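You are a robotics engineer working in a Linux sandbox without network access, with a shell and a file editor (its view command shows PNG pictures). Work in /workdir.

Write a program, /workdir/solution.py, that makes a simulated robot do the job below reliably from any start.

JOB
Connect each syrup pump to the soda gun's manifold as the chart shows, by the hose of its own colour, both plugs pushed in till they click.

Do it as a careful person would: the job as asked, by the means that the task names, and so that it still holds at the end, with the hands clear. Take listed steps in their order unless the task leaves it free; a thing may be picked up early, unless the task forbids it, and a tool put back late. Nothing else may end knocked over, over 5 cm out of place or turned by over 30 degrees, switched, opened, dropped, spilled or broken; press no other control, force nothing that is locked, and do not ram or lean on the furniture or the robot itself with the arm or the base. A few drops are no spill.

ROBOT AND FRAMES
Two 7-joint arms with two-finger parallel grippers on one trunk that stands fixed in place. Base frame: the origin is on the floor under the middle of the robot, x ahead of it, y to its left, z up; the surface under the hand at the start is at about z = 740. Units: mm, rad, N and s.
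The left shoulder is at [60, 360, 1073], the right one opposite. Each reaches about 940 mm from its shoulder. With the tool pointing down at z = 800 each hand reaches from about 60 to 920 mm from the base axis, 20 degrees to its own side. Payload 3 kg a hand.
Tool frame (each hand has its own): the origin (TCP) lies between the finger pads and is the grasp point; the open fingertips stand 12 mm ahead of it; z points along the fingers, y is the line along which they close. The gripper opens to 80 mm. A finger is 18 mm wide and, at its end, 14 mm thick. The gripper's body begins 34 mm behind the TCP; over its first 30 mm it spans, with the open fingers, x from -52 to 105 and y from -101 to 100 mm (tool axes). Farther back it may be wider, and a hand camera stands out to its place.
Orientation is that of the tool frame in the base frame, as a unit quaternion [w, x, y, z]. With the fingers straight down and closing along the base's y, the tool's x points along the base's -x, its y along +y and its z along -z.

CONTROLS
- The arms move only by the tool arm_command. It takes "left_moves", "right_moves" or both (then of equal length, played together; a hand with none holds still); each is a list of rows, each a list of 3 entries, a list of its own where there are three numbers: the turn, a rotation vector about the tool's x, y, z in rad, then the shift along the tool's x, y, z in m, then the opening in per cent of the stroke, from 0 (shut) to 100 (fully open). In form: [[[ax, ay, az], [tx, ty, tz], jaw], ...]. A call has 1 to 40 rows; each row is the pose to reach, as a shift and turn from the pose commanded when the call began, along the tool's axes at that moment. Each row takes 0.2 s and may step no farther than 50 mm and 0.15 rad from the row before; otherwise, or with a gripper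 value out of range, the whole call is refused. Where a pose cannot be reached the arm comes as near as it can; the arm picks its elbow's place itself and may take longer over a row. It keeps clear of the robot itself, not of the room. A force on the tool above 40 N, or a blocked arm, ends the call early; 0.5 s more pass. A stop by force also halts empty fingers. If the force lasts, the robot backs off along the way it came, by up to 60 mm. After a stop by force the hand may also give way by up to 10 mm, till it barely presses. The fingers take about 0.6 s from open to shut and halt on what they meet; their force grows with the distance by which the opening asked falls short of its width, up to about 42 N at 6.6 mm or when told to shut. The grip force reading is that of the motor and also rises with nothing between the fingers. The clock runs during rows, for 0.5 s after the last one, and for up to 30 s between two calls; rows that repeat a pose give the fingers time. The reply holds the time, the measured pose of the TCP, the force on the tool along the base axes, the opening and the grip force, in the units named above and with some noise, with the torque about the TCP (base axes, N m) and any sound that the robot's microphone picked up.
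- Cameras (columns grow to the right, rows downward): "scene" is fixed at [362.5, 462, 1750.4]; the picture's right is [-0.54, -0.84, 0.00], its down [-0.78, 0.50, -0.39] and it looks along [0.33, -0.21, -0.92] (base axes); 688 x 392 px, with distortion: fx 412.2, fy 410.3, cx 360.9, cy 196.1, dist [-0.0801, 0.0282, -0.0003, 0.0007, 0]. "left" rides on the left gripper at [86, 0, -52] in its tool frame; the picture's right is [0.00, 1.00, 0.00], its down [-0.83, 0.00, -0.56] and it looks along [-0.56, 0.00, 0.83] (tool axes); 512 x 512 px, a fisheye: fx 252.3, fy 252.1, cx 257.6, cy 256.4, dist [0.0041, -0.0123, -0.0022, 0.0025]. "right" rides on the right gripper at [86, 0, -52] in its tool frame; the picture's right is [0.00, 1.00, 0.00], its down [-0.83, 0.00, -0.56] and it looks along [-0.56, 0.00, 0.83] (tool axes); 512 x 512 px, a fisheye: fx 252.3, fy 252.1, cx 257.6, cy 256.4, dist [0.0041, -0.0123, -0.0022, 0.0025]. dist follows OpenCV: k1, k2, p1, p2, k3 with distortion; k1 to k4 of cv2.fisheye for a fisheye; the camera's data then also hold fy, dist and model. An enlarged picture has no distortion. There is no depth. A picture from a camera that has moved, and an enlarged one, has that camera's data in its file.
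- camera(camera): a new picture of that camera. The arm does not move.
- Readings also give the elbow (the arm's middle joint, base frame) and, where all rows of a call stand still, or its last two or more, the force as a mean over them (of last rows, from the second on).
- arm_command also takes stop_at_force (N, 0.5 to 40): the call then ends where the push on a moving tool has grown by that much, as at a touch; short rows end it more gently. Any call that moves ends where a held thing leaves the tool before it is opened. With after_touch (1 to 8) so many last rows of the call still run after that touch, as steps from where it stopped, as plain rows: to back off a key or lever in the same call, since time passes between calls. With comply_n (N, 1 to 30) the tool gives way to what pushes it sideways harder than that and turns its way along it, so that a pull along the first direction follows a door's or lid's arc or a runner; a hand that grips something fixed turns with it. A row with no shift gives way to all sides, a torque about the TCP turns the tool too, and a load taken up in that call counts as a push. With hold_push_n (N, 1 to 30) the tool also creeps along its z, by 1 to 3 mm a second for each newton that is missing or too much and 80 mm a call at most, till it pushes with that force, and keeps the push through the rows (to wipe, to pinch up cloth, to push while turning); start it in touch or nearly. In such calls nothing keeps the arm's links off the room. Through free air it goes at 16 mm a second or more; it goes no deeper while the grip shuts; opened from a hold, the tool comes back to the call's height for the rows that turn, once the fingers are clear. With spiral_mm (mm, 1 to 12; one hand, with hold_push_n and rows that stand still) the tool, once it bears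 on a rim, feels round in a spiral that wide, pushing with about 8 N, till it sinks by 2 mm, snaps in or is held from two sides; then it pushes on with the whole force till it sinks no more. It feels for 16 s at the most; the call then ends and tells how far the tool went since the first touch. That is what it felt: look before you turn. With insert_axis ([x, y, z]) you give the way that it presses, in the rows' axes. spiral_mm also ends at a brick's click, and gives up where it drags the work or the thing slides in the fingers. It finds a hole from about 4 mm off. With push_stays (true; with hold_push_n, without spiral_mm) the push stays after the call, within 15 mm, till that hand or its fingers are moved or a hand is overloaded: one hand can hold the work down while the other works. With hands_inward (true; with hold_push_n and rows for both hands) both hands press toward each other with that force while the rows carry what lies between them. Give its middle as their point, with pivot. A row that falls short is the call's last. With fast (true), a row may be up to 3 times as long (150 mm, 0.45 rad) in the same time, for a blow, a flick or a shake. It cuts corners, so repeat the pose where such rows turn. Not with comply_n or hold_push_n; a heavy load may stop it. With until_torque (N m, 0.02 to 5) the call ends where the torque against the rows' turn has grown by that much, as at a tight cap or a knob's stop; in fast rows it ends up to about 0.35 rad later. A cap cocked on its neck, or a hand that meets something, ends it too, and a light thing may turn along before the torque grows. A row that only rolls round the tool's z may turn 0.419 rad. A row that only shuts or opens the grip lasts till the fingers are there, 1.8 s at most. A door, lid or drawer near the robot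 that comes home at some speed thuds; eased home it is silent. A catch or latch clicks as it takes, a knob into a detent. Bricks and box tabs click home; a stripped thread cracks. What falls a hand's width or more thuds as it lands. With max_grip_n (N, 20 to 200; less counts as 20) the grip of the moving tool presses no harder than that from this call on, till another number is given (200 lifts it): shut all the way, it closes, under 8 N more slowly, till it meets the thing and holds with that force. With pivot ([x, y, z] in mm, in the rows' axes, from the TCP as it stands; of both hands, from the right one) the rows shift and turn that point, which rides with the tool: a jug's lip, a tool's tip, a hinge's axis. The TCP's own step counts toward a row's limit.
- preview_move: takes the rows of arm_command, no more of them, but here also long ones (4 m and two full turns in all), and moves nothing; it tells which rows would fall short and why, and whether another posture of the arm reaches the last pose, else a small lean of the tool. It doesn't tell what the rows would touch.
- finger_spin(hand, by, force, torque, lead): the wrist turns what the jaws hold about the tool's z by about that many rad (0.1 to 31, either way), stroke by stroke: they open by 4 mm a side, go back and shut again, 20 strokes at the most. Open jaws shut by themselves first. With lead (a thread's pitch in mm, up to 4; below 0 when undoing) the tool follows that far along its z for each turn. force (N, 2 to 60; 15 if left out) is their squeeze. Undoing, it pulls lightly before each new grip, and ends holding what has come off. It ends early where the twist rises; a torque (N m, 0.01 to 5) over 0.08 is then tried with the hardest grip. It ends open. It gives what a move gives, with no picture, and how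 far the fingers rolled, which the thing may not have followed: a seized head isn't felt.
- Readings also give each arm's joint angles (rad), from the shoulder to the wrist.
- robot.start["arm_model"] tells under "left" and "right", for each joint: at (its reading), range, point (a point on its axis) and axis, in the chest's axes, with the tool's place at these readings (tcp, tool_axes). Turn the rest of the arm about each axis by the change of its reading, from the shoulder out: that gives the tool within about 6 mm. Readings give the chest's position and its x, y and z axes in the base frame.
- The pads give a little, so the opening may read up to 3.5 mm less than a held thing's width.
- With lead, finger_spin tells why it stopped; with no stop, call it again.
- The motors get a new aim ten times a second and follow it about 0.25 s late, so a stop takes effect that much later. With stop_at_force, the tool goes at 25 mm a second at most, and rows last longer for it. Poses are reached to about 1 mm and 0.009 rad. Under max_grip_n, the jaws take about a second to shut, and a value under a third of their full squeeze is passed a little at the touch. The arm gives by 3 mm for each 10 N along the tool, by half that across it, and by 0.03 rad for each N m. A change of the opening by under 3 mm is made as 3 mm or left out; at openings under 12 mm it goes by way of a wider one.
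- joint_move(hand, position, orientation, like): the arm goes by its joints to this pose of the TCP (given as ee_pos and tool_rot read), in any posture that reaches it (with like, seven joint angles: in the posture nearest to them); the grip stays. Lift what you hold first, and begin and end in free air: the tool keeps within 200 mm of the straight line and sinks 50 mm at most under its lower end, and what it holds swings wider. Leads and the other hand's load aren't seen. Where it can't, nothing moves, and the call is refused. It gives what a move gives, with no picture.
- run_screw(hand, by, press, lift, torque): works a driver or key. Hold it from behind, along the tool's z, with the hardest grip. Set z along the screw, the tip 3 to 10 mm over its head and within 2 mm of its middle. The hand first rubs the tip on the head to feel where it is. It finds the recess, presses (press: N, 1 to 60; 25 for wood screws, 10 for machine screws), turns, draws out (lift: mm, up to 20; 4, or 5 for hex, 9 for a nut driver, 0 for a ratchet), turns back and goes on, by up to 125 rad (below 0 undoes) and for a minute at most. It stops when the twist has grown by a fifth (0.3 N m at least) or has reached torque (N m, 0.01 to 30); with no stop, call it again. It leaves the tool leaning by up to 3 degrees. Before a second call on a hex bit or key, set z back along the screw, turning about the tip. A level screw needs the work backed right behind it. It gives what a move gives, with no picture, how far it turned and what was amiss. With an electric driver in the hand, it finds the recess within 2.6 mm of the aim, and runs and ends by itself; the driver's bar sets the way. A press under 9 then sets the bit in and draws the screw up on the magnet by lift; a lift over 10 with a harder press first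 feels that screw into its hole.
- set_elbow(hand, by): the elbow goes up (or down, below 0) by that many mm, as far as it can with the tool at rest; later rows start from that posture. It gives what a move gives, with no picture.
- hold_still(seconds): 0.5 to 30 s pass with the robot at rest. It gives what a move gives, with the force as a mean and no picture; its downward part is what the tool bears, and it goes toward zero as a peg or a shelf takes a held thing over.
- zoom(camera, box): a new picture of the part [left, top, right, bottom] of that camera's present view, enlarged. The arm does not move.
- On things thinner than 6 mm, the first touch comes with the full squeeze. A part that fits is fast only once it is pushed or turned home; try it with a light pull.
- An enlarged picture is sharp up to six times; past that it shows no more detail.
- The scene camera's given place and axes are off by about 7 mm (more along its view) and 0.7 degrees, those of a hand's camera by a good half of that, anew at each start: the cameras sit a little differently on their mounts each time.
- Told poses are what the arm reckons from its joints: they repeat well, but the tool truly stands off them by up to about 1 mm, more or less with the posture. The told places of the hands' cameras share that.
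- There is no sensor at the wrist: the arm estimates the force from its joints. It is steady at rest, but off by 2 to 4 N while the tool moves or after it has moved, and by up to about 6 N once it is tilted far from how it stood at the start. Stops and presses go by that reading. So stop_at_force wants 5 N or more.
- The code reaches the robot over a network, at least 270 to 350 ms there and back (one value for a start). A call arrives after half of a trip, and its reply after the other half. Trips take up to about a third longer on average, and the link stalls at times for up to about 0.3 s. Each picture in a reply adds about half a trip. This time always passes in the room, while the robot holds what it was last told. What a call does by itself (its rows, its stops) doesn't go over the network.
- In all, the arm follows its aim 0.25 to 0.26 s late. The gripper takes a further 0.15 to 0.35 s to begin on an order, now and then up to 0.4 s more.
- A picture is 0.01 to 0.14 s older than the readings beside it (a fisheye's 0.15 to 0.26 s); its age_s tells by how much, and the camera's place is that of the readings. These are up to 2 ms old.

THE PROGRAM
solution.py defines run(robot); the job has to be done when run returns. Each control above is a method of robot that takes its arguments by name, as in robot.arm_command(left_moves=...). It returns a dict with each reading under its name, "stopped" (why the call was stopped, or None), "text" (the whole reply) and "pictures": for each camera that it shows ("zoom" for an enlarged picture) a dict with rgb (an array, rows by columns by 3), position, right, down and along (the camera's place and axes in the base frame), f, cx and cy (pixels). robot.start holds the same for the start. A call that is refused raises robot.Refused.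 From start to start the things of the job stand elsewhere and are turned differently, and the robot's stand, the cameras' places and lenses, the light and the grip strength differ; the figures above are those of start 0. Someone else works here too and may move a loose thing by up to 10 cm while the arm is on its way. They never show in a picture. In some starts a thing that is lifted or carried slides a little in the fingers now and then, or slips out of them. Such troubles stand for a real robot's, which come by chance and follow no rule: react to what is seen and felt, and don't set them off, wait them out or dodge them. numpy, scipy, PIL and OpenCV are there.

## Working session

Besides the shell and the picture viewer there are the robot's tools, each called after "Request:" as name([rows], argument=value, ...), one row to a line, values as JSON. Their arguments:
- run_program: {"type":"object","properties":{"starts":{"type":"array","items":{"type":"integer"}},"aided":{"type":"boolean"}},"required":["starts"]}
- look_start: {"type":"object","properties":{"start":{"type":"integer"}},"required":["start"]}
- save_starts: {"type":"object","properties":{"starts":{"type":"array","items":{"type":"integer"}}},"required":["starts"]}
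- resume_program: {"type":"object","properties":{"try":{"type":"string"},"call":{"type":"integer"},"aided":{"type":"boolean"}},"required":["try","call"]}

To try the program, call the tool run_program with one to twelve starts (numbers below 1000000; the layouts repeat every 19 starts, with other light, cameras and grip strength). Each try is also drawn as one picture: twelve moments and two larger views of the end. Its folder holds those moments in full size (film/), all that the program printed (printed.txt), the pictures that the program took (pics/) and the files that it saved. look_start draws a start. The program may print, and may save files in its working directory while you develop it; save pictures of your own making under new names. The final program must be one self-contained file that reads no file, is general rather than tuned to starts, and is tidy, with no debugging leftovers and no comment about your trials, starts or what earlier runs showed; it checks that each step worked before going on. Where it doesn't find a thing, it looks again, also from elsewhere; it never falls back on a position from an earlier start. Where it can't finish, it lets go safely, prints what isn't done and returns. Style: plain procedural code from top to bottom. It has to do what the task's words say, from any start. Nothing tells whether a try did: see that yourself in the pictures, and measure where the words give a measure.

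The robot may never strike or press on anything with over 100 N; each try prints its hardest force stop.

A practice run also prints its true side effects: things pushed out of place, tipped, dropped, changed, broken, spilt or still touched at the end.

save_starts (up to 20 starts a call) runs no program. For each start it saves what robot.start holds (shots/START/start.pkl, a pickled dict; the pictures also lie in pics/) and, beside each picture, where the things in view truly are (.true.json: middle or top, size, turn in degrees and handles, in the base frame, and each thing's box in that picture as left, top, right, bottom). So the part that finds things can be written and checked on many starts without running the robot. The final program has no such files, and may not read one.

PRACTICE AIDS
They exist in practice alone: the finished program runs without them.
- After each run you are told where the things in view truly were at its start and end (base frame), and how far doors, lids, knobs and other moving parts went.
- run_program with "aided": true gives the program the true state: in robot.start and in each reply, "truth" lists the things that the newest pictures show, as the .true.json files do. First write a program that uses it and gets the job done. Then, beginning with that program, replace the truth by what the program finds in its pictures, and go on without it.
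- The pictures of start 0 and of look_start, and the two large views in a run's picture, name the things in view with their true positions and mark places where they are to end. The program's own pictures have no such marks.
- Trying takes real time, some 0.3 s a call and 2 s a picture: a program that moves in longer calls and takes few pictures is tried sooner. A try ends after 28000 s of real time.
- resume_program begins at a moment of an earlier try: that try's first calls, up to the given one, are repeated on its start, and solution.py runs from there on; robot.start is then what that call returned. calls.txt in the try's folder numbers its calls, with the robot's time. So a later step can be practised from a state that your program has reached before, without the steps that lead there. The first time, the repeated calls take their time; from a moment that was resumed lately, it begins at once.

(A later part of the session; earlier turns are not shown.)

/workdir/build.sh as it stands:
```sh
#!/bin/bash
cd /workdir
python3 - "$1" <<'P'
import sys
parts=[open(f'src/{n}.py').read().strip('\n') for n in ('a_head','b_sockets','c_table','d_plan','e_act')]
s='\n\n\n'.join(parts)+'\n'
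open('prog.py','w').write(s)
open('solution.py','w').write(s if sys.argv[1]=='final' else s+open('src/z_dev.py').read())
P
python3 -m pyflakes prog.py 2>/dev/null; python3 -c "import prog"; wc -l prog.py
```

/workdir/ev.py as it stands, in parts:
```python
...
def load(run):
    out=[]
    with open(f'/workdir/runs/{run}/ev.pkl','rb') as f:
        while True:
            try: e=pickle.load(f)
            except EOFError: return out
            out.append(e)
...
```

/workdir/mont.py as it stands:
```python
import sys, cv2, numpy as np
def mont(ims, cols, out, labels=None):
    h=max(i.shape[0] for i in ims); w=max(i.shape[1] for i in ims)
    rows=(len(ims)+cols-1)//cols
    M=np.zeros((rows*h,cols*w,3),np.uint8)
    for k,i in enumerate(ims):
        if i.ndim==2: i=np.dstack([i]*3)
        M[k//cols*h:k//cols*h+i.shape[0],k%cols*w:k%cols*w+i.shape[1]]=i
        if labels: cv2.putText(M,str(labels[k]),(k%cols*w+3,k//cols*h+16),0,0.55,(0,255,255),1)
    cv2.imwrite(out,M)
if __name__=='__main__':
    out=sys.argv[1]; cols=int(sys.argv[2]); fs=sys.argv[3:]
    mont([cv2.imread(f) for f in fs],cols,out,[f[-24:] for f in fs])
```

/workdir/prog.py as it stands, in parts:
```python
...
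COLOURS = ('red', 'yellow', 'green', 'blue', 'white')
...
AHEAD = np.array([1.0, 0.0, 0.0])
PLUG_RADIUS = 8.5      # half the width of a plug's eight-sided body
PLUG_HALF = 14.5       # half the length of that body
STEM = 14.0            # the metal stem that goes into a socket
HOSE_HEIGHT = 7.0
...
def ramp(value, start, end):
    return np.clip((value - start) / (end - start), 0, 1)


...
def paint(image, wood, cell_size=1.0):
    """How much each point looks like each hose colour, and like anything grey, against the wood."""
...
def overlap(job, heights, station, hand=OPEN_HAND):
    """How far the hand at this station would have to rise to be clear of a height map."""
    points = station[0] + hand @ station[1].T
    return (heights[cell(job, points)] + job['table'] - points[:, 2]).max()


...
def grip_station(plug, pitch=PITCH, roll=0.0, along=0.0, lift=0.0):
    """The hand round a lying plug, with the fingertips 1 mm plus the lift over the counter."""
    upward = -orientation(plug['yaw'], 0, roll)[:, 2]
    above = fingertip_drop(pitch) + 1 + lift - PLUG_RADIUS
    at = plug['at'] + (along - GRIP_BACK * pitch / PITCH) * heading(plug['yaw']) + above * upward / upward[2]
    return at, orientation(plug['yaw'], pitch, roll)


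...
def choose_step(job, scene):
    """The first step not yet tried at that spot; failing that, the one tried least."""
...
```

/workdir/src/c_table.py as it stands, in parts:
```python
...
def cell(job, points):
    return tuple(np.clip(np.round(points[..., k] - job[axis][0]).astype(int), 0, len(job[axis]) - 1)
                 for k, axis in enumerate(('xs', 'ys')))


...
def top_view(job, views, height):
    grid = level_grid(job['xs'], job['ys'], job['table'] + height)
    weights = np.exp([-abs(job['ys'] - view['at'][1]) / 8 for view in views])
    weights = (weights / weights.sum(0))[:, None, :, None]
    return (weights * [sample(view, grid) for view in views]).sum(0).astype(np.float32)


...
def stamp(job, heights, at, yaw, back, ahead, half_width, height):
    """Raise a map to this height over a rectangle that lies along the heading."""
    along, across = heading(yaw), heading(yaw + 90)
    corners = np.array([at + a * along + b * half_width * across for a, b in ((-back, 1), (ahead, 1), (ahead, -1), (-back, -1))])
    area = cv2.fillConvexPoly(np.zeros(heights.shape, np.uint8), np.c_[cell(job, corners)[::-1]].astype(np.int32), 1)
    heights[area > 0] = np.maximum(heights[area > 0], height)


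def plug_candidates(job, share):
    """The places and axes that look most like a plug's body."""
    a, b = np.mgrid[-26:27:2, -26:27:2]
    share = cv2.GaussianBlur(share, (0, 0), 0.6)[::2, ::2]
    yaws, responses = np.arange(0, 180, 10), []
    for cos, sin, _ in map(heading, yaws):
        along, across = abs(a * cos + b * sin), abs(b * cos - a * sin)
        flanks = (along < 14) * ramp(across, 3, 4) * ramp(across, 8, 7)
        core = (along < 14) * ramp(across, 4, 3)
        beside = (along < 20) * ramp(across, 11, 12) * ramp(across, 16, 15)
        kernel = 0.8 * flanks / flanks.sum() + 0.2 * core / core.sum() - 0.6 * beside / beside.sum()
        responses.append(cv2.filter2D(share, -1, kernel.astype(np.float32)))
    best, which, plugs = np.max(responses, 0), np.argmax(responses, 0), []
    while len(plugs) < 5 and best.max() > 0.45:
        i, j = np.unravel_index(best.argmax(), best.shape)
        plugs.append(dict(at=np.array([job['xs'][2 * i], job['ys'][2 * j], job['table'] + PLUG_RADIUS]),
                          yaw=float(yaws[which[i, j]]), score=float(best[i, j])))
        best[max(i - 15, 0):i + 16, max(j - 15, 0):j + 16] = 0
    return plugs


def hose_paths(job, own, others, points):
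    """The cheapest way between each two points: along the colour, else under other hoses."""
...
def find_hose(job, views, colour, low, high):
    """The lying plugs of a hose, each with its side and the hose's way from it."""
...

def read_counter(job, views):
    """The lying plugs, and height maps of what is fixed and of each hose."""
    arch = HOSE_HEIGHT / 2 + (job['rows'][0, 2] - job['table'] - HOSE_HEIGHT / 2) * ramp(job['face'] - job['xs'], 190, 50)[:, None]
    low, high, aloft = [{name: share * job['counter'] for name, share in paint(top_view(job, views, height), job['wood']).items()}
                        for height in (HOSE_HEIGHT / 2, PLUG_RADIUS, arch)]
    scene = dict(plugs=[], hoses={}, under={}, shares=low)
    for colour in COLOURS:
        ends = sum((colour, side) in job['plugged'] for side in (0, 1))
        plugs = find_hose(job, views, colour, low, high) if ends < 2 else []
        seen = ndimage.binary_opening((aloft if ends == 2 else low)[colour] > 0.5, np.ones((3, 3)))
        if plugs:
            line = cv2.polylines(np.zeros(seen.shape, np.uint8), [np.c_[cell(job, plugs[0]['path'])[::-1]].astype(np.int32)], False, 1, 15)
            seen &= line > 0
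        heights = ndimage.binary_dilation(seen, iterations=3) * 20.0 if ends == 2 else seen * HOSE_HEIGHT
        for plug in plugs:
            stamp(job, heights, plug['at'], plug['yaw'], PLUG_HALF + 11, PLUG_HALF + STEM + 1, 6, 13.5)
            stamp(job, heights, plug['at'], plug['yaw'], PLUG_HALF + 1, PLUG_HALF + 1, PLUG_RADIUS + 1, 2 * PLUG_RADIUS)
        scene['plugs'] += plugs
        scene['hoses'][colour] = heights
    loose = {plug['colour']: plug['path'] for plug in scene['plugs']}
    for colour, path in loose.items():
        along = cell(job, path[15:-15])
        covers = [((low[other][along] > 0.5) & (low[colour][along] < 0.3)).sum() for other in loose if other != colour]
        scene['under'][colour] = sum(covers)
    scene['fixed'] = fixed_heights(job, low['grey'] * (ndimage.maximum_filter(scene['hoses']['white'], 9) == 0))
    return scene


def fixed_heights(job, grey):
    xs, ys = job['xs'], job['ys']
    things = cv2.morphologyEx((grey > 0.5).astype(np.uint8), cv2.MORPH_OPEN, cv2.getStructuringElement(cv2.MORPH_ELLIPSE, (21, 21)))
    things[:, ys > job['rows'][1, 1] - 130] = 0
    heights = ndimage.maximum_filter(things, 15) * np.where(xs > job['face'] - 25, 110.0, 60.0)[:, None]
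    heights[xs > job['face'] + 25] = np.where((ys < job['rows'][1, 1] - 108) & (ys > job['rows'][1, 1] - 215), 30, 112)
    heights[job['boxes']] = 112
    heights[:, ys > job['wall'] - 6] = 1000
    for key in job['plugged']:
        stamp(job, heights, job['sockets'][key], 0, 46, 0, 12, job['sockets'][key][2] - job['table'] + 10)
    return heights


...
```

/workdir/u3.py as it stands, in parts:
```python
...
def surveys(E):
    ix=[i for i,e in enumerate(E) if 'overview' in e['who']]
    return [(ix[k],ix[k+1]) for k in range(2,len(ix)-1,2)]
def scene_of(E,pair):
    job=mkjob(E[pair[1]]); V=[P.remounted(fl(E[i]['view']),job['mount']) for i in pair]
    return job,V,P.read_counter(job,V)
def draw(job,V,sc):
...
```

View /workdir/v/a.png

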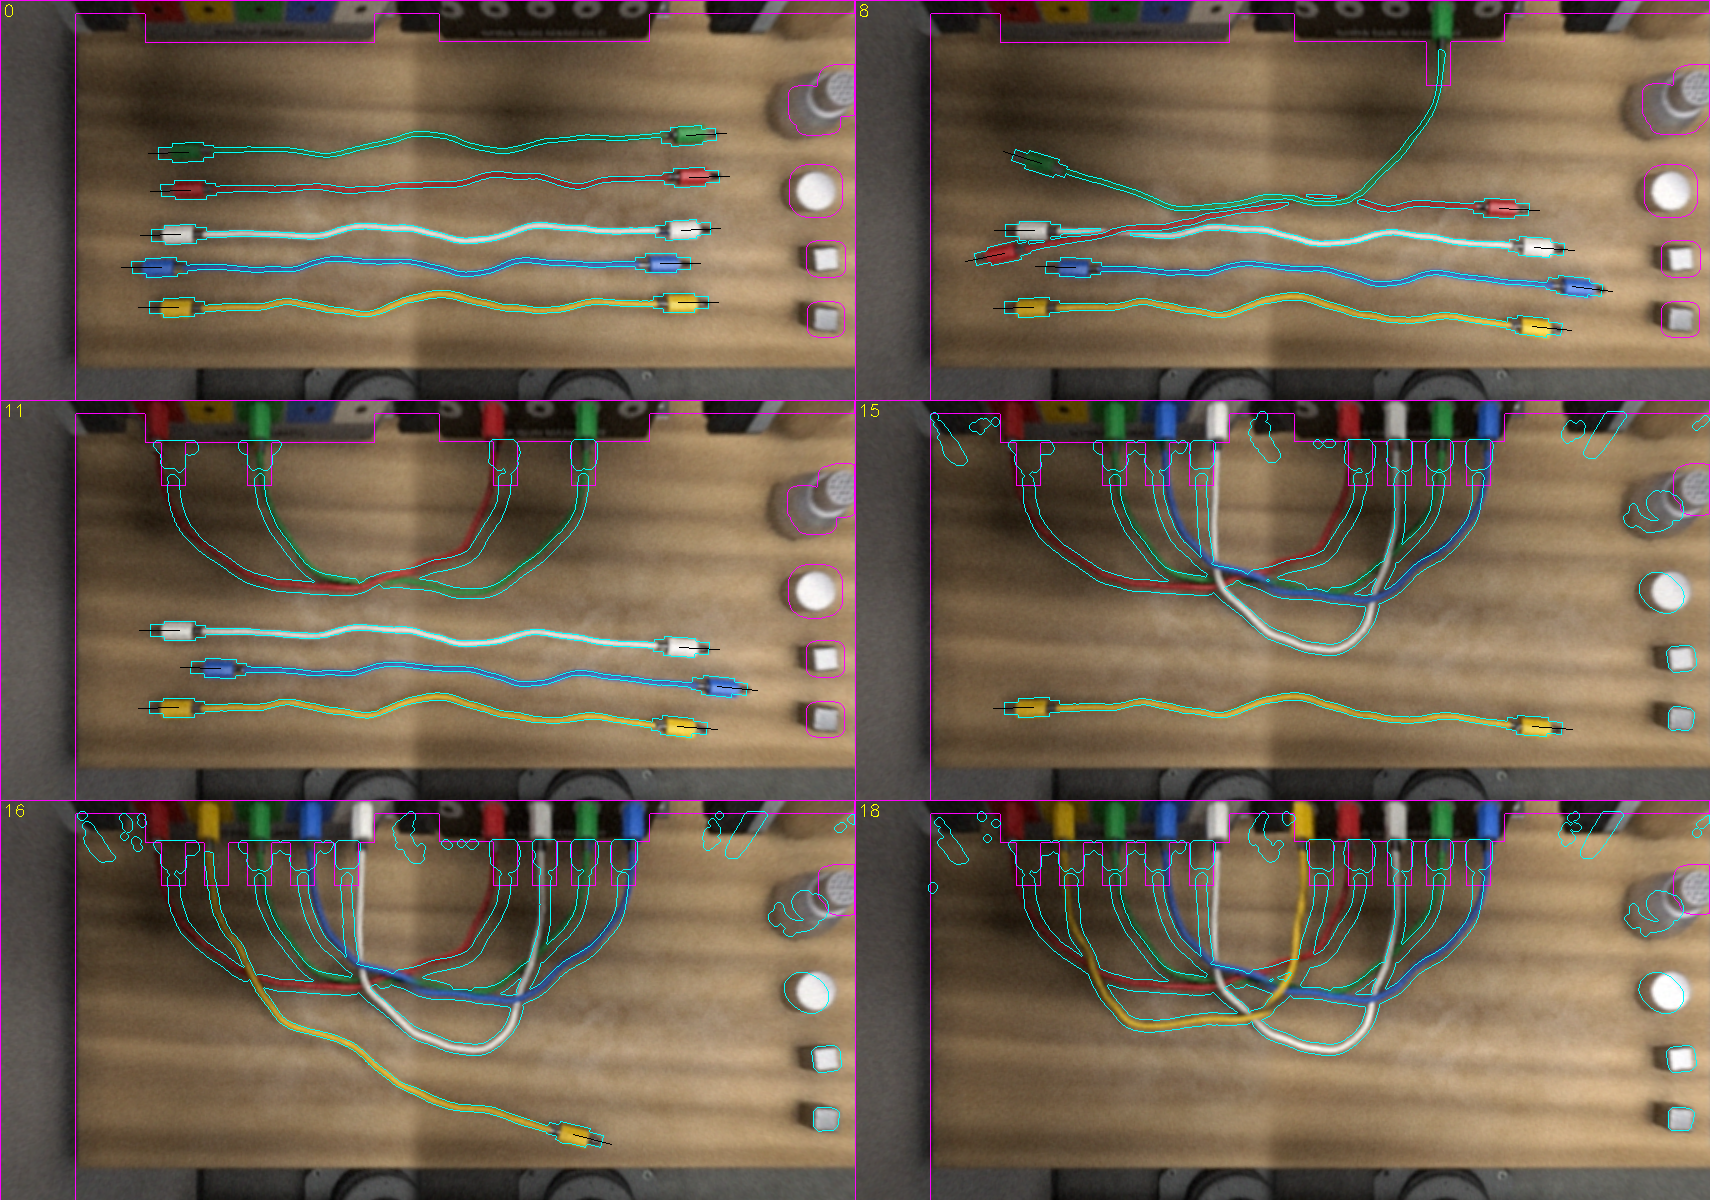

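```bash
cd /workdir; cat > sub.py <<'E'
def sub(f,a,b):
    f='/workdir/src/'+f+'.py'
    s=open(f).read(); assert s.count(a)==1,(f,a,s.count(a)); open(f,'w').write(s.replace(a,b))
def subfn(f,name,new):
    import re
    f='/workdir/src/'+f+'.py'
    s=open(f).read(); i=s.index('def '+name+'(')
    m=re.search(r'\n\n\n(?=\S)',s[i:]); j=i+m.start() if m else len(s)
    open(f,'w').write(s[:i]+new.strip('\n')+(s[j:] if m else '\n'))
E
python3 - <<'E'
from sub import *
subfn('c_table','read_counter','''
def read_counter(job, views):
    """The lying plugs, and height maps of what is fixed and of each hose."""
    arch = HOSE_HEIGHT / 2 + (job['rows'][0, 2] - job['table'] - HOSE_HEIGHT / 2) * ramp(job['face'] - job['xs'], 190, 50)
    low, high, aloft = [{name: share * job['counter'] for name, share in paint(top_view(job, views, height), job['wood']).items()}
                        for height in (HOSE_HEIGHT / 2, PLUG_RADIUS, arch[:, None])]
    scene = dict(plugs=[], hoses={}, under={})
    for colour in COLOURS:
        if (colour, 0) in job['plugged'] and (colour, 1) in job['plugged']:
            others = np.max([aloft[other] for other in COLOURS if other != colour], 0)
            path = hose_paths(job, aloft[colour], others, [job['sockets'][colour, side] - 45 * AHEAD for side in (0, 1)])[0, 1]
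            scene['hoses'][colour] = band(job, path, 11) * 20.0
            continue
        plugs = find_hose(job, views, colour, low, high)
        seen = ndimage.binary_opening(low[colour] > 0.5, np.ones((3, 3)))
        heights = HOSE_HEIGHT * (seen & band(job, plugs[0]['path'], 15) if plugs else seen)
        for plug in plugs:
            stamp(job, heights, plug['at'], plug['yaw'], PLUG_HALF + 11, PLUG_HALF + STEM + 1, 6, 13.5)
            stamp(job, heights, plug['at'], plug['yaw'], PLUG_HALF + 1, PLUG_HALF + 1, PLUG_RADIUS + 1, 2 * PLUG_RADIUS)
        scene['plugs'] += plugs
        scene['hoses'][colour] = heights
    loose = {plug['colour']: plug['path'] for plug in scene['plugs']}
    for colour, path in loose.items():
        along = cell(job, path[15:-15])
        covers = [((low[other][along] > 0.5) & (low[colour][along] < 0.3)).sum() for other in loose if other != colour]
        scene['under'][colour] = sum(covers)
    scene['fixed'] = fixed_heights(job, low['grey'] * (ndimage.maximum_filter(scene['hoses']['white'], 9) <= HOSE_HEIGHT))
    return scene
''')
sub('c_table','def plug_candidates(','''def band(job, path, width):
    """The cells along a path."""
    line = np.c_[cell(job, path)[::-1]].astype(np.int32)
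    return cv2.polylines(np.zeros(job['counter'].shape, np.uint8), [line], False, 1, width) > 0


def plug_candidates(''')
sub('c_table','(grey > 0.5).astype','(grey > 0.35).astype')
E
./build.sh dev; python3 - <<'E'
from u3 import *
E=load('010_start3'); S=surveys(E)
job,V,sc=scene_of(E,S[16]); p=sc['plugs'][0]
st=P.grip_station(p)
for name,H in list(sc['hoses'].items())+[('fixed',sc['fixed'])]: print(name,P.overlap(job,H,st))
print(P.choose_step(job,sc)[0])
E
```

```text
1123 prog.py
red -1.0
yellow -1.0
green -1.0
blue -1.0
white -1.0
fixed -1.0
<function connect at 0x7f2c91a2d1c0>
```

Request:
run_program(starts=[0,1,2,4,6,9,10,14,18], aided=true)

```text
start 0: the program ran to its end; ended at 841 s after 383 calls; force stops 1, the hardest at 78 N; side effects: none; picture: runs/011_start0/film.png
truly, at the start (base frame, mm): red hose middle [690.0, 201.0, 744.0]; red hose plug middle [654.0, 451.0, 748.0], turned 8.0 degrees; red hose plug middle [726.0, -50.0, 748.0], turned -172.0 degrees; yellow hose middle [508.0, 312.0, 744.0]; yellow hose plug middle [517.0, 565.0, 748.0], turned -2.0 degrees; yellow hose plug middle [500.0, 59.0, 748.0], turned 178.0 degrees; green hose middle [728.0, 289.0, 744.0]; green hose plug middle [713.0, 541.0, 748.0], turned 4.0 degrees; green hose plug middle [744.0, 36.0, 748.0], turned -176.0 degrees; blue hose middle [525.0, 221.0, 744.0]; blue hose plug middle [544.0, 473.0, 748.0], turned -4.0 degrees; blue hose plug middle [505.0, -31.0, 748.0], turned 176.0 degrees; white hose middle [615.0, 224.0, 744.0]; white hose plug middle [587.0, 475.0, 748.0], turned 6.0 degrees; white hose plug middle [642.0, -28.0, 748.0], turned -174.0 degrees; steel cap middle [625.0, -125.0, 752.0], turned 90.0 degrees
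truly, at the end (base frame, mm): red hose middle [667.0, 342.0, 770.0]; red hose plug middle [768.0, 508.0, 790.0], turned -90.0 degrees; red hose plug middle [768.0, 175.0, 790.0], turned -90.0 degrees; yellow hose middle [648.0, 339.0, 771.0]; yellow hose plug middle [768.0, 464.0, 790.0], turned -90.0 degrees; yellow hose plug middle [768.0, 215.0, 790.0], turned -90.0 degrees; green hose middle [665.0, 258.0, 766.0]; green hose plug middle [768.0, 420.0, 790.0], turned -90.0 degrees; green hose plug middle [768.0, 95.0, 790.0], turned -90.0 degrees; blue hose middle [662.0, 216.0, 774.0]; blue hose plug middle [768.0, 376.0, 790.0], turned -90.0 degrees; blue hose plug middle [768.0, 55.0, 790.0], turned -90.0 degrees; white hose middle [642.0, 232.0, 765.0]; white hose plug middle [768.0, 332.0, 790.0], turned -90.0 degrees; white hose plug middle [768.0, 135.0, 790.0], turned -90.0 degrees; soda gun middle [912.0, 219.0, 757.0], turned -90.0 degrees
All five hoses are connected.

start 1: the program ran to its end; ended at 942 s after 415 calls; force stops 0; side effects: none; picture: runs/011_start1/film.png
truly, at the start (base frame, mm): red hose middle [723.0, 210.0, 744.0]; red hose plug middle [720.0, 463.0, 748.0], turned 1.0 degrees; red hose plug middle [729.0, -43.0, 748.0], turned -176.0 degrees; yellow hose middle [469.0, 254.0, 744.0]; yellow hose plug middle [469.0, 507.0, 748.0], turned 0.0 degrees; yellow hose plug middle [470.0, 1.0, 748.0], turned -180.0 degrees; green hose middle [743.0, 309.0, 744.0]; green hose plug middle [745.0, 562.0, 748.0], turned -1.0 degrees; green hose plug middle [758.0, 57.0, 748.0], turned -172.0 degrees; blue hose middle [660.0, 268.0, 744.0]; blue hose plug middle [654.0, 521.0, 748.0], turned 1.0 degrees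; blue hose plug middle [666.0, 15.0, 748.0], turned -179.0 degrees; white hose middle [568.0, 298.0, 744.0]; white hose plug middle [556.0, 551.0, 748.0], turned 3.0 degrees; white hose plug middle [580.0, 46.0, 748.0], turned -177.0 degrees; steel cube middle [502.0, -135.0, 752.0], turned -94.0 degrees
truly, at the end (base frame, mm): red hose middle [667.0, 341.0, 769.0]; red hose plug middle [768.0, 508.0, 790.0], turned -89.0 degrees; red hose plug middle [768.0, 175.0, 790.0], turned -90.0 degrees; yellow hose middle [647.0, 340.0, 771.0]; yellow hose plug middle [768.0, 464.0, 790.0], turned -90.0 degrees; yellow hose plug middle [768.0, 215.0, 790.0], turned -90.0 degrees; green hose middle [665.0, 258.0, 765.0]; green hose plug middle [768.0, 420.0, 790.0], turned -90.0 degrees; green hose plug middle [768.0, 95.0, 790.0], turned -90.0 degrees; blue hose middle [662.0, 216.0, 769.0]; blue hose plug middle [768.0, 376.0, 790.0], turned -89.0 degrees; blue hose plug middle [768.0, 55.0, 790.0], turned -90.0 degrees; white hose middle [642.0, 231.0, 766.0]; white hose plug middle [768.0, 332.0, 790.0], turned -90.0 degrees; white hose plug middle [768.0, 135.0, 790.0], turned -90.0 degrees; soda gun middle [912.0, 219.0, 757.0], turned -90.0 degrees
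All five hoses are connected.

start 2: the program ran to its end; ended at 902 s after 425 calls; force stops 0; side effects: none; picture: runs/011_start2/film.png
truly, at the start (base frame, mm): red hose middle [562.0, 140.0, 746.0]; red hose plug middle [621.0, 384.0, 749.0], turned -20.0 degrees; red hose plug middle [527.0, -111.0, 748.0], turned 172.0 degrees; yellow hose middle [429.0, 239.0, 744.0]; yellow hose plug middle [426.0, 492.0, 748.0], turned 1.0 degrees; yellow hose plug middle [432.0, -14.0, 748.0], turned -179.0 degrees; green hose middle [642.0, 189.0, 745.0]; green hose plug middle [659.0, 439.0, 748.0], turned 4.0 degrees; green hose plug middle [575.0, -53.0, 748.0], turned 158.0 degrees; blue hose middle [500.0, 248.0, 744.0]; blue hose plug middle [491.0, 501.0, 748.0], turned 2.0 degrees; blue hose plug middle [508.0, -5.0, 748.0], turned -178.0 degrees; white hose middle [620.0, 154.0, 744.0]; white hose plug middle [541.0, 394.0, 748.0], turned 18.0 degrees; white hose plug middle [695.0, -88.0, 748.0], turned -164.0 degrees; strainer top middle [660.0, -175.0, 767.0], turned 90.0 degrees
truly, at the end (base frame, mm): red hose middle [616.0, 292.0, 769.0]; red hose plug middle [718.0, 458.0, 790.0], turned -89.0 degrees; red hose plug middle [718.0, 125.0, 790.0], turned -90.0 degrees; yellow hose middle [598.0, 290.0, 770.0]; yellow hose plug middle [718.0, 414.0, 790.0], turned -90.0 degrees; yellow hose plug middle [718.0, 165.0, 790.0], turned -90.0 degrees; green hose middle [615.0, 208.0, 764.0]; green hose plug middle [718.0, 370.0, 790.0], turned -90.0 degrees; green hose plug middle [718.0, 46.0, 790.0], turned -91.0 degrees; blue hose middle [612.0, 166.0, 774.0]; blue hose plug middle [718.0, 326.0, 790.0], turned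 -90.0 degrees; blue hose plug middle [718.0, 5.0, 790.0], turned -90.0 degrees; white hose middle [592.0, 183.0, 764.0]; white hose plug middle [718.0, 282.0, 789.0], turned -90.0 degrees; white hose plug middle [718.0, 85.0, 790.0], turned -90.0 degrees; soda gun middle [862.0, 169.0, 757.0], turned -90.0 degrees
All five hoses are connected.

start 4: the program ran to its end; ended at 1470 s after 665 calls; force stops 0; side effects: none; picture: runs/011_start4/film.png
truly, at the start (base frame, mm): red hose middle [647.0, 213.0, 746.0]; red hose plug middle [602.0, 461.0, 749.0], turned 14.0 degrees; red hose plug middle [684.0, -37.0, 748.0], turned -172.0 degrees; yellow hose middle [410.0, 192.0, 744.0]; yellow hose plug middle [425.0, 444.0, 748.0], turned -3.0 degrees; yellow hose plug middle [396.0, -61.0, 748.0], turned 177.0 degrees; green hose middle [624.0, 285.0, 745.0]; green hose plug middle [625.0, 537.0, 749.0], turned -3.0 degrees; green hose plug middle [611.0, 33.0, 748.0], turned 172.0 degrees; blue hose middle [443.0, 309.0, 744.0]; blue hose plug middle [440.0, 562.0, 748.0], turned 1.0 degrees; blue hose plug middle [446.0, 56.0, 748.0], turned -179.0 degrees; white hose middle [514.0, 292.0, 744.0]; white hose plug middle [536.0, 544.0, 748.0], turned -5.0 degrees; white hose plug middle [491.0, 40.0, 748.0], turned 175.0 degrees; cobbler shaker middle [705.0, -125.0, 790.0], turned 90.0 degrees
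truly, at the end (base frame, mm): red hose middle [566.0, 343.0, 768.0]; red hose plug middle [668.0, 508.0, 790.0], turned -88.0 degrees; red hose plug middle [668.0, 176.0, 790.0], turned -91.0 degrees; yellow hose middle [547.0, 340.0, 770.0]; yellow hose plug middle [668.0, 464.0, 789.0], turned -90.0 degrees; yellow hose plug middle [668.0, 215.0, 790.0], turned -90.0 degrees; green hose middle [566.0, 258.0, 764.0]; green hose plug middle [668.0, 420.0, 790.0], turned -90.0 degrees; green hose plug middle [668.0, 95.0, 790.0], turned -90.0 degrees; blue hose middle [563.0, 216.0, 769.0]; blue hose plug middle [668.0, 376.0, 790.0], turned -90.0 degrees; blue hose plug middle [668.0, 55.0, 790.0], turned -90.0 degrees; white hose middle [542.0, 231.0, 766.0]; white hose plug middle [668.0, 332.0, 790.0], turned -90.0 degrees; white hose plug middle [668.0, 135.0, 790.0], turned -90.0 degrees; red napkin middle [593.0, -411.0, 765.0], its own corners [[586.0, -438.0, 744.0], [658.0, -489.0, 749.0], [610.0, -468.0, 754.0], [541.0, -335.0, 774.0]], 18% lying open
All five hoses are connected.

start 6: the program ran to its end; ended at 2902 s after 1394 calls; force stops 0; side effects: yellow line a on the floor; yellow line b on the floor; blue line a on the floor; blue line b on the floor; white line a on the floor; white line b on the floor; picture: runs/011_start6/film.png
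truly, at the start (base frame, mm): red hose middle [537.0, 195.0, 744.0]; red hose plug middle [537.0, 448.0, 748.0], turned 0.0 degrees; red hose plug middle [537.0, -58.0, 748.0], turned -180.0 degrees; yellow hose middle [393.0, 183.0, 744.0]; yellow hose plug middle [409.0, 436.0, 748.0], turned -4.0 degrees; yellow hose plug middle [377.0, -69.0, 748.0], turned 176.0 degrees; green hose middle [650.0, 188.0, 744.0]; green hose plug middle [643.0, 441.0, 748.0], turned 2.0 degrees; green hose plug middle [658.0, -65.0, 748.0], turned -178.0 degrees; blue hose middle [438.0, 170.0, 744.0]; blue hose plug middle [452.0, 423.0, 748.0], turned -3.0 degrees; blue hose plug middle [424.0, -82.0, 748.0], turned 177.0 degrees; white hose middle [490.0, 254.0, 744.0]; white hose plug middle [494.0, 507.0, 748.0], turned -1.0 degrees; white hose plug middle [486.0, 2.0, 748.0], turned 179.0 degrees; cobbler shaker middle [705.0, -175.0, 790.0], turned 90.0 degrees
truly, at the end (base frame, mm): red hose middle [432.0, 416.0, 747.0]; red hose plug middle [668.0, 458.0, 789.0], turned 89.0 degrees; red hose plug middle [268.0, 369.0, 597.0], turned -96.0 degrees; yellow hose middle [338.0, 332.0, 4.0]; yellow hose plug middle [147.0, 204.0, 8.0], turned 107.0 degrees; yellow hose plug middle [360.0, 536.0, 8.0], turned 35.0 degrees; green hose middle [440.0, 293.0, 751.0]; green hose plug middle [668.0, 370.0, 790.0], turned -89.0 degrees; green hose plug middle [275.0, 204.0, 619.0], turned 118.0 degrees; blue hose middle [325.0, 340.0, 6.0]; blue hose plug middle [128.0, 247.0, 8.0], turned 92.0 degrees; blue hose plug middle [338.0, 536.0, 9.0], turned 35.0 degrees; white hose middle [307.0, 352.0, 5.0]; white hose plug middle [107.0, 275.0, 9.0], turned 89.0 degrees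; white hose plug middle [316.0, 537.0, 9.0], turned 39.0 degrees; red napkin middle [593.0, -462.0, 765.0], its own corners [[586.0, -488.0, 744.0], [658.0, -539.0, 749.0], [610.0, -518.0, 754.0], [541.0, -385.0, 774.0]], 18% lying open
Not connected: red hose at its manifold end, yellow hose at its pump end, yellow hose at its manifold end, green hose at its manifold end, blue hose at its pump end, blue hose at its manifold end, white hose at its pump end, white hose at its manifold end

start 9: the program ran to its end; ended at 2459 s after 1156 calls; force stops 1, the hardest at 72 N; side effects: none; picture: runs/011_start9/film.png
truly, at the start (base frame, mm): red hose middle [419.0, 236.0, 744.0]; red hose plug middle [473.0, 483.0, 748.0], turned -12.0 degrees; red hose plug middle [366.0, -11.0, 748.0], turned 170.0 degrees; yellow hose middle [347.0, 334.0, 744.0]; yellow hose plug middle [351.0, 587.0, 748.0], turned -1.0 degrees; yellow hose plug middle [344.0, 81.0, 748.0], turned 179.0 degrees; green hose middle [545.0, 247.0, 744.0]; green hose plug middle [583.0, 496.0, 748.0], turned -1.0 degrees; green hose plug middle [491.0, 0.0, 748.0], turned 171.0 degrees; blue hose middle [407.0, 341.0, 746.0]; blue hose plug middle [405.0, 593.0, 748.0], turned -2.0 degrees; blue hose plug middle [445.0, 93.0, 749.0], turned -162.0 degrees; white hose middle [526.0, 355.0, 746.0]; white hose plug middle [490.0, 604.0, 749.0], turned 2.0 degrees; white hose plug middle [616.0, 122.0, 749.0], turned -149.0 degrees; steel cube middle [410.0, -85.0, 752.0], turned -84.0 degrees
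truly, at the end (base frame, mm): red hose middle [459.0, 391.0, 770.0]; red hose plug middle [618.0, 558.0, 790.0], turned -89.0 degrees; red hose plug middle [270.0, 242.0, 736.0], turned 115.0 degrees; yellow hose middle [498.0, 391.0, 769.0]; yellow hose plug middle [618.0, 514.0, 790.0], turned -90.0 degrees; yellow hose plug middle [618.0, 265.0, 790.0], turned -90.0 degrees; green hose middle [515.0, 308.0, 765.0]; green hose plug middle [618.0, 470.0, 790.0], turned -90.0 degrees; green hose plug middle [618.0, 145.0, 790.0], turned -91.0 degrees; blue hose middle [514.0, 282.0, 781.0]; blue hose plug middle [618.0, 426.0, 790.0], turned -89.0 degrees; blue hose plug middle [618.0, 105.0, 790.0], turned -90.0 degrees; white hose middle [491.0, 282.0, 765.0]; white hose plug middle [618.0, 382.0, 790.0], turned -91.0 degrees; white hose plug middle [618.0, 185.0, 790.0], turned -89.0 degrees; red napkin middle [543.0, -362.0, 765.0], its own corners [[536.0, -388.0, 744.0], [608.0, -439.0, 749.0], [560.0, -418.0, 754.0], [491.0, -285.0, 774.0]], 18% lying open
Not connected: red hose at its manifold end

start 10: the program ran to its end; ended at 2168 s after 1192 calls; force stops 0; side effects: yellow line a on the floor; yellow line b on the floor; picture: runs/011_start10/film.png
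truly, at the start (base frame, mm): red hose middle [629.0, 154.0, 744.0]; red hose plug middle [592.0, 404.0, 748.0], turned 8.0 degrees; red hose plug middle [681.0, -94.0, 748.0], turned -167.0 degrees; yellow hose middle [460.0, 233.0, 744.0]; yellow hose plug middle [454.0, 486.0, 748.0], turned 1.0 degrees; yellow hose plug middle [466.0, -20.0, 748.0], turned -179.0 degrees; green hose middle [652.0, 255.0, 745.0]; green hose plug middle [659.0, 508.0, 748.0], turned 0.0 degrees; green hose plug middle [638.0, 2.0, 749.0], turned 177.0 degrees; blue hose middle [495.0, 147.0, 744.0]; blue hose plug middle [514.0, 399.0, 748.0], turned -4.0 degrees; blue hose plug middle [476.0, -106.0, 748.0], turned 176.0 degrees; white hose middle [550.0, 200.0, 744.0]; white hose plug middle [554.0, 453.0, 748.0], turned -1.0 degrees; white hose plug middle [547.0, -53.0, 748.0], turned 179.0 degrees; cobbler shaker middle [755.0, -175.0, 790.0], turned 90.0 degrees
truly, at the end (base frame, mm): red hose middle [616.0, 292.0, 770.0]; red hose plug middle [718.0, 458.0, 790.0], turned -89.0 degrees; red hose plug middle [718.0, 125.0, 790.0], turned -90.0 degrees; yellow hose middle [425.0, 378.0, 4.0]; yellow hose plug middle [261.0, 249.0, 8.0], turned 103.0 degrees; yellow hose plug middle [366.0, 546.0, 8.0], turned 67.0 degrees; green hose middle [615.0, 208.0, 765.0]; green hose plug middle [718.0, 370.0, 789.0], turned -89.0 degrees; green hose plug middle [718.0, 45.0, 790.0], turned -90.0 degrees; blue hose middle [611.0, 166.0, 775.0]; blue hose plug middle [718.0, 326.0, 790.0], turned -89.0 degrees; blue hose plug middle [718.0, 5.0, 790.0], turned -90.0 degrees; white hose middle [591.0, 181.0, 765.0]; white hose plug middle [718.0, 282.0, 789.0], turned -90.0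 degrees; white hose plug middle [718.0, 85.0, 789.0], turned -90.0 degrees; soda gun middle [862.0, 169.0, 757.0], turned -90.0 degrees
Not connected: yellow hose at its pump end, yellow hose at its manifold end

start 14: the program ran to its end; ended at 1022 s after 448 calls; force stops 1, the hardest at 42 N; side effects: none; picture: runs/011_start14/film.png
truly, at the start (base frame, mm): red hose middle [581.0, 255.0, 744.0]; red hose plug middle [669.0, 492.0, 748.0], turned -22.0 degrees; red hose plug middle [536.0, 9.0, 748.0], turned 179.0 degrees; yellow hose middle [414.0, 313.0, 744.0]; yellow hose plug middle [413.0, 566.0, 748.0], turned 0.0 degrees; yellow hose plug middle [417.0, 60.0, 748.0], turned -180.0 degrees; green hose middle [607.0, 232.0, 746.0]; green hose plug middle [575.0, 482.0, 748.0], turned 7.0 degrees; green hose plug middle [636.0, -20.0, 748.0], turned -175.0 degrees; blue hose middle [470.0, 178.0, 746.0]; blue hose plug middle [444.0, 429.0, 748.0], turned 7.0 degrees; blue hose plug middle [482.0, -75.0, 748.0], turned -180.0 degrees; white hose middle [476.0, 260.0, 744.0]; white hose plug middle [503.0, 512.0, 748.0], turned -5.0 degrees; white hose plug middle [438.0, 11.0, 748.0], turned 171.0 degrees; steel cube middle [402.0, -135.0, 752.0], turned -94.0 degrees
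truly, at the end (base frame, mm): red hose middle [572.0, 342.0, 769.0]; red hose plug middle [667.0, 508.0, 790.0], turned -89.0 degrees; red hose plug middle [668.0, 176.0, 790.0], turned -91.0 degrees; yellow hose middle [547.0, 341.0, 770.0]; yellow hose plug middle [668.0, 464.0, 790.0], turned -90.0 degrees; yellow hose plug middle [668.0, 215.0, 790.0], turned -90.0 degrees; green hose middle [569.0, 260.0, 768.0]; green hose plug middle [667.0, 420.0, 790.0], turned -89.0 degrees; green hose plug middle [668.0, 95.0, 790.0], turned -91.0 degrees; blue hose middle [573.0, 222.0, 772.0]; blue hose plug middle [668.0, 376.0, 790.0], turned -89.0 degrees; blue hose plug middle [668.0, 55.0, 790.0], turned -90.0 degrees; white hose middle [541.0, 232.0, 768.0]; white hose plug middle [668.0, 332.0, 790.0], turned -90.0 degrees; white hose plug middle [668.0, 135.0, 790.0], turned -90.0 degrees; red napkin middle [593.0, -411.0, 765.0], its own corners [[586.0, -438.0, 744.0], [658.0, -489.0, 749.0], [610.0, -468.0, 754.0], [541.0, -335.0, 774.0]], 18% lying open
All five hoses are connected.

start 18: the program ran to its end; ended at 924 s after 437 calls; force stops 0; side effects: none; picture: runs/011_start18/film.png
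truly, at the start (base frame, mm): red hose middle [595.0, 229.0, 744.0]; red hose plug middle [592.0, 482.0, 748.0], turned 2.0 degrees; red hose plug middle [591.0, -24.0, 748.0], turned 178.0 degrees; yellow hose middle [458.0, 135.0, 744.0]; yellow hose plug middle [456.0, 389.0, 748.0], turned 1.0 degrees; yellow hose plug middle [460.0, -117.0, 748.0], turned -180.0 degrees; green hose middle [650.0, 256.0, 744.0]; green hose plug middle [607.0, 505.0, 748.0], turned 8.0 degrees; green hose plug middle [674.0, 5.0, 748.0], turned 179.0 degrees; blue hose middle [517.0, 141.0, 744.0]; blue hose plug middle [516.0, 393.0, 748.0], turned 0.0 degrees; blue hose plug middle [517.0, -113.0, 748.0], turned -180.0 degrees; white hose middle [624.0, 151.0, 747.0]; white hose plug middle [697.0, 390.0, 749.0], turned -27.0 degrees; white hose plug middle [608.0, -100.0, 748.0], turned -180.0 degrees; steel cube middle [452.0, -185.0, 752.0], turned -94.0 degrees
truly, at the end (base frame, mm): red hose middle [616.0, 292.0, 772.0]; red hose plug middle [718.0, 458.0, 790.0], turned -89.0 degrees; red hose plug middle [718.0, 125.0, 790.0], turned -91.0 degrees; yellow hose middle [597.0, 290.0, 773.0]; yellow hose plug middle [718.0, 414.0, 790.0], turned -90.0 degrees; yellow hose plug middle [718.0, 165.0, 790.0], turned -90.0 degrees; green hose middle [615.0, 208.0, 765.0]; green hose plug middle [718.0, 370.0, 790.0], turned -90.0 degrees; green hose plug middle [718.0, 45.0, 790.0], turned -90.0 degrees; blue hose middle [611.0, 166.0, 775.0]; blue hose plug middle [718.0, 326.0, 790.0], turned -89.0 degrees; blue hose plug middle [718.0, 5.0, 790.0], turned -90.0 degrees; white hose middle [592.0, 182.0, 763.0]; white hose plug middle [718.0, 282.0, 790.0], turned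 -90.0 degrees; white hose plug middle [718.0, 85.0, 790.0], turned -90.0 degrees; soda gun middle [862.0, 169.0, 757.0], turned -90.0 degrees
All five hoses are connected.
```

```bash
cd /workdir; sed -n '2p;10p;20p;30p' /tmp/mem.txt; cat > sl.sh <<'E'
#!/bin/bash
# compact log: steps only
grep -v '^   [0-9]' runs/$1/log.txt | grep -v '^   hover\|^   offset \[\|=> OK' | sed -E 's/,[01]\.[0-9]+\)/)/g' | cut -c1-${2:-200}
E
chmod +x sl.sh; ./sl.sh 011_start6 | head -42; grep -h 'ROWS\|TABLE\|COUNTER\|CPU' runs/011_*/log.txt | cut -c1-150
```

```text
09:18:15 362 3622 0.10 0.08 0.02 2/127 2708 1
09:22:15 2001 1983 1.16 0.59 0.23 3/173 2848 19
09:27:16 2060 1923 0.88 0.65 0.35 2/173 2920 19
09:32:16 2085 1899 0.72 0.68 0.44 2/173 2992 19
ROWS [[679.7, 368.0, 789.9, 44.0], [679.8, 82.9, 790.2, 40.0]] mount [-2.86, 0.403, 6.153, 0.007, 0.012, 0.0]
COUNTER front 345.0 wall 559.0 wood [0.21, -0.25]
SCENE r0(142,444,90) r1(142,-58,-90) y0(271,432,86) y1(304,-70,-94) g0(36,436,93) g1(22,-65,-87) b0(228,418,87) b1(256,-82,-94) w0(185,503,89) w1(194,1,-91) {}
TABLE 740.3455072606381
CHART {('red', 0): 456.0, ('red', 1): 123.0, ('yellow', 0): 412.0, ('yellow', 1): 163.0, ('green', 0): 368.0, ('green', 1): 43.0, ('blue', 0): 324.0, ('blue', 1): 3.0, ('white', 0): 280.0, ('white', 1
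SCENE r0(143,444,90) r1(142,-58,-90) y0(271,432,87) y1(303,-69,-94) g0(37,437,92) g1(21,-65,-88) b0(227,418,87) b1(256,-82,-94) w0(185,503,89) w1(193,1,-91) {}
STEP 1 shift y0(271,432,87) [[0.0, 0.0, 0.0, 0.0], 'y0(290,432,92)']
SCENE r0(143,444,89) r1(142,-58,-90) y0(291,431,92) y1(303,-70,-93) g0(37,437,93) g1(22,-64,-89) b0(227,418,87) b1(256,-82,-95) w0(185,503,89) w1(194,1,-90) {}
STEP 2 shift b0(227,418,87) [[0.0, 0.0, 0.0, 0.0], 'b0(250,458,93)']
SCENE r0(143,444,90) r1(142,-58,-90) y0(291,431,91) y1(303,-71,-94) g0(37,437,93) g1(21,-65,-88) b0(250,457,93) b1(253,-44,-93) w0(185,503,89) w1(194,1,-90) {}
STEP 3 shift w0(185,503,89) [[20.0, 0.0, 0.0, 0.0], 'w0(210,503,95)']
SCENE r0(143,444,90) r1(142,-58,-90) y0(291,431,92) y1(304,-70,-92) g0(37,436,93) g1(22,-64,-89) b0(250,457,93) b1(254,-43,-93) w0(210,504,95) w1(194,3,-91) {}
STEP 4 shift w1(194,3,-91) [[0.0, 0.0, 0.0, 0.0], 'w1(210,3,-95)']
SCENE r0(143,444,91) r1(142,-58,-90) y0(291,432,92) y1(304,-71,-94) g0(37,437,93) g1(22,-65,-88) b0(250,458,93) b1(254,-44,-92) w0(209,502,95) w1(210,-0,-96) {}
STEP 5 shift r0(143,444,91) [[0.0, 0.0, 0.0, 0.0], 'r0(170,464,97)']
SCENE r0(170,463,98) r1(141,-38,-88) y0(291,431,93) y1(303,-70,-94) g0(37,436,94) g1(21,-65,-88) b0(250,457,93) b1(253,-44,-93) w0(209,501,95) w1(210,0,-94) {}
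STEP 6 shift r1(141,-38,-88) [[0.0, 0.0, 0.0, 0.0], 'r1(170,-38,-95)']
SCENE r0(169,462,96) r1(170,-38,-96) y0(291,431,92) y1(303,-70,-94) g0(37,437,93) g1(22,-65,-88) b0(250,457,93) b1(254,-43,-92) w0(209,501,95) w1(210,0,-94) {}
STEP 7 rake g0(37,437,93) [[670.2, 227.0, 756.2], [580.4, 227.0, 756.2]]
SCENE r0(169,462,97) r1(170,-39,-96) y0(291,431,92) y1(303,-71,-94) g0(46,422,65) g1(25,-50,-64) b0(250,457,93) b1(253,-44,-92) w0(209,501,94) w1(210,-0,-94) {}
STEP 8 rake g0(46,422,65) [[632.4, 379.0, 756.2], [547.8, 379.0, 756.2]]
SCENE r0(169,462,97) r1(170,-38,-95) y0(291,431,93) y1(303,-70,-94) g0(143,434,93) g1(26,-50,-65) b0(250,457,93) b1(253,-43,-93) w0(209,501,95) w1(210,1,-95) {}
STEP 9 rake g1(26,-50,-65) [[637.0, 21.0, 756.2], [537.8, 21.0, 756.2]]
SCENE r0(169,462,96) r1(170,-39,-96) y0(291,432,93) y1(304,-70,-93) g0(145,442,95) g1(150,-58,-90) b0(250,458,93) b1(253,-44,-92) w0(209,502,95) w1(210,0,-95) {}
STEP 10 shift g0(145,442,95) [[20.0, 12.0, -7.0, 4.8], 'g0(134,502,92)']
SCENE r0(169,462,97) r1(170,-39,-95) y0(291,431,93) y1(304,-70,-93) g0(132,502,90) g1(145,1,-93) b0(250,458,93) b1(253,-44,-92) w0(209,502,95) w1(210,1,-95) {}
STEP 11 connect g0(132,502,90) []
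   push True gap 0.9
SCENE r0(169,462,97) r1(170,-39,-90) y0(291,431,92) y1(303,-70,-94) g1(143,-25,-70) b0(250,458,93) b1(253,-43,-93) w0(209,502,95) w1(210,1,-94) {'r': 62, 'w': 11}
STEP 12 rake r1(170,-39,-90) [[529.0, 45.0, 756.2], [499.0, 45.0, 756.2]]
SCENE r0(169,461,96) r1(202,-37,-93) y0(291,431,92) y1(304,-70,-93) g1(183,-28,-83) b0(250,458,93) b1(254,-44,-92) w0(209,502,95) w1(212,0,-96) {'r': 60, 'w': 27}
STEP 13 rake r1(202,-37,-93) [[502.6, 35.0, 756.2], [472.6, 35.0, 756.2]]
SCENE r0(167,458,93) r1(235,-36,-97) y0(291,431,92) y1(304,-70,-94) g1(215,-26,-87) b0(250,457,93) b1(255,-44,-91) w0(209,501,95) w1(240,4,-97) {'r': 62, 'g': 24, 'w': 41}
STEP 14 rake r1(235,-36,-97) [[473.2, 21.0, 756.2], [440.2, 21.0, 756.2]]
SCENE r0(165,451,90) r1(272,-34,-101) y0(291,431,92) y1(308,-70,-94) g1(251,-17,-100) b0(250,457,93) b1(291,-40,-99) w0(209,500,95) w1(272,10,-101) {'r': 18, 'y': 3, 'g': 18, 'w': 31}
STEP 15 rake r1(272,-34,-101) [[448.8, 31.0, 756.2], [411.8, 31.0, 756.2]]
SCENE r0(162,446,85) r1(313,-29,-114) g1(286,-2,-111) b0(250,458,93) b1(337,-31,-105) w0(208,500,95) w1(304,16,-114) {'r': 21, 'w': 18}
SCENE r0(162,446,84) r1(313,-29,-113) g1(285,-2,-110) b0(250,458,94) b1(337,-31,-105) w0(208,500,96) w1(304,16,-113) {'r': 38, 'w': 13}
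SCENE r0(162,446,84) r1(313,-29,-113) g1(286,-3,-112) b0(250,458,93) b1(338,-31,-105) w0(209,501,95) w1(303,16,-113) {'r': 21, 'b': 17, 'w': 24}
STEP 16 rake r1(313,-29,-113) [[419.4, 29.0, 756.2], [385.0, 29.0, 756.2]]
SCENE r0(161,439,81) r1(244,140,-117) g1(316,10,-118) w0(208,499,95) w1(336,29,-105) {'r': 3, 'g': 2, 'w': 37}
SCENE r0(161,439,80) g1(316,9,-117) w0(208,499,95) w1(335,29,-105) {'g': 9, 'w': 35}
ROWS [[780.5, 419.7, 790.1, 43.9], [780.8, 134.8, 790.3, 40.0]] mount [-1.632, -0.475, -5.886, 0.01, -0.004, 0.007]
COUNTER front 446.0 wall 612.0 wood [0.25, -0.32]
TABLE 740.2455072606381
CPU 64.684511957 MB 260
ROWS [[779.3, 420.2, 789.5, 44.0], [779.6, 135.2, 788.9, 40.0]] mount [-2.31, -0.923, 2.471, 0.008, -0.004, -0.004]
COUNTER front 444.0 wall 611.0 wood [0.2, -0.31]
TABLE 740.145507260638
CPU 74.799783815 MB 252
ROWS [[730.0, 369.4, 789.9, 43.9], [730.1, 84.6, 790.6, 39.9]] mount [2.478, -3.08, 0.613, 0.007, 0.006, -0.003]
COUNTER front 396.0 wall 560.0 wood [0.15, -0.22]
TABLE 740.645507260638
CPU 262.305437547 MB 290
ROWS [[678.6, 418.2, 790.8, 43.9], [679.1, 133.6, 790.3, 40.0]] mount [2.504, 1.437, 6.354, 0.008, -0.004, -0.001]
COUNTER front 346.0 wall 611.0 wood [0.24, -0.36]
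TABLE 740.545507260638
CPU 75.848479122 MB 260
ROWS [[727.5, 370.2, 790.2, 44.0], [727.6, 85.2, 790.0, 40.0]] mount [0.19, -0.074, -0.092, 0.001, -0.002, 0.004]
COUNTER front 394.0 wall 562.0 wood [0.16, -0.23]
TABLE 739.545507260638
CPU 73.578248723 MB 265
ROWS [[729.6, 371.7, 789.8, 44.0], [730.1, 86.5, 789.7, 40.0]] mount [0.735, 3.239, 3.881, -0.001, -0.004, 0.001]
COUNTER front 395.0 wall 562.0 wood [0.16, -0.23]
TABLE 740.2455072606381
CPU 69.668259936 MB 259
ROWS [[679.2, 419.4, 790.5, 43.9], [680.0, 134.9, 790.2, 39.9]] mount [-0.24, -1.282, -13.545, -0.007, -0.0, 0.005]
COUNTER front 345.0 wall 611.0 wood [0.27, -0.28]
TABLE 740.445507260638
CPU 118.943062777 MB 263
ROWS [[679.7, 368.0, 789.9, 44.0], [679.8, 82.9, 790.2, 40.0]] mount [-2.86, 0.403, 6.153, 0.007, 0.012, 0.0]
COUNTER front 345.0 wall 559.0 wood [0.21, -0.25]
TABLE 740.3455072606381
CPU 427.029242296 MB 287
ROWS [[629.9, 471.1, 790.2, 44.0], [630.1, 186.1, 790.2, 40.0]] mount [-0.535, -2.985, -1.204, 0.004, 0.004, 0.008]
COUNTER front 295.0 wall 662.0 wood [0.2, -0.29]
TABLE 740.2455072606381
CPU 285.684495784 MB 287
```

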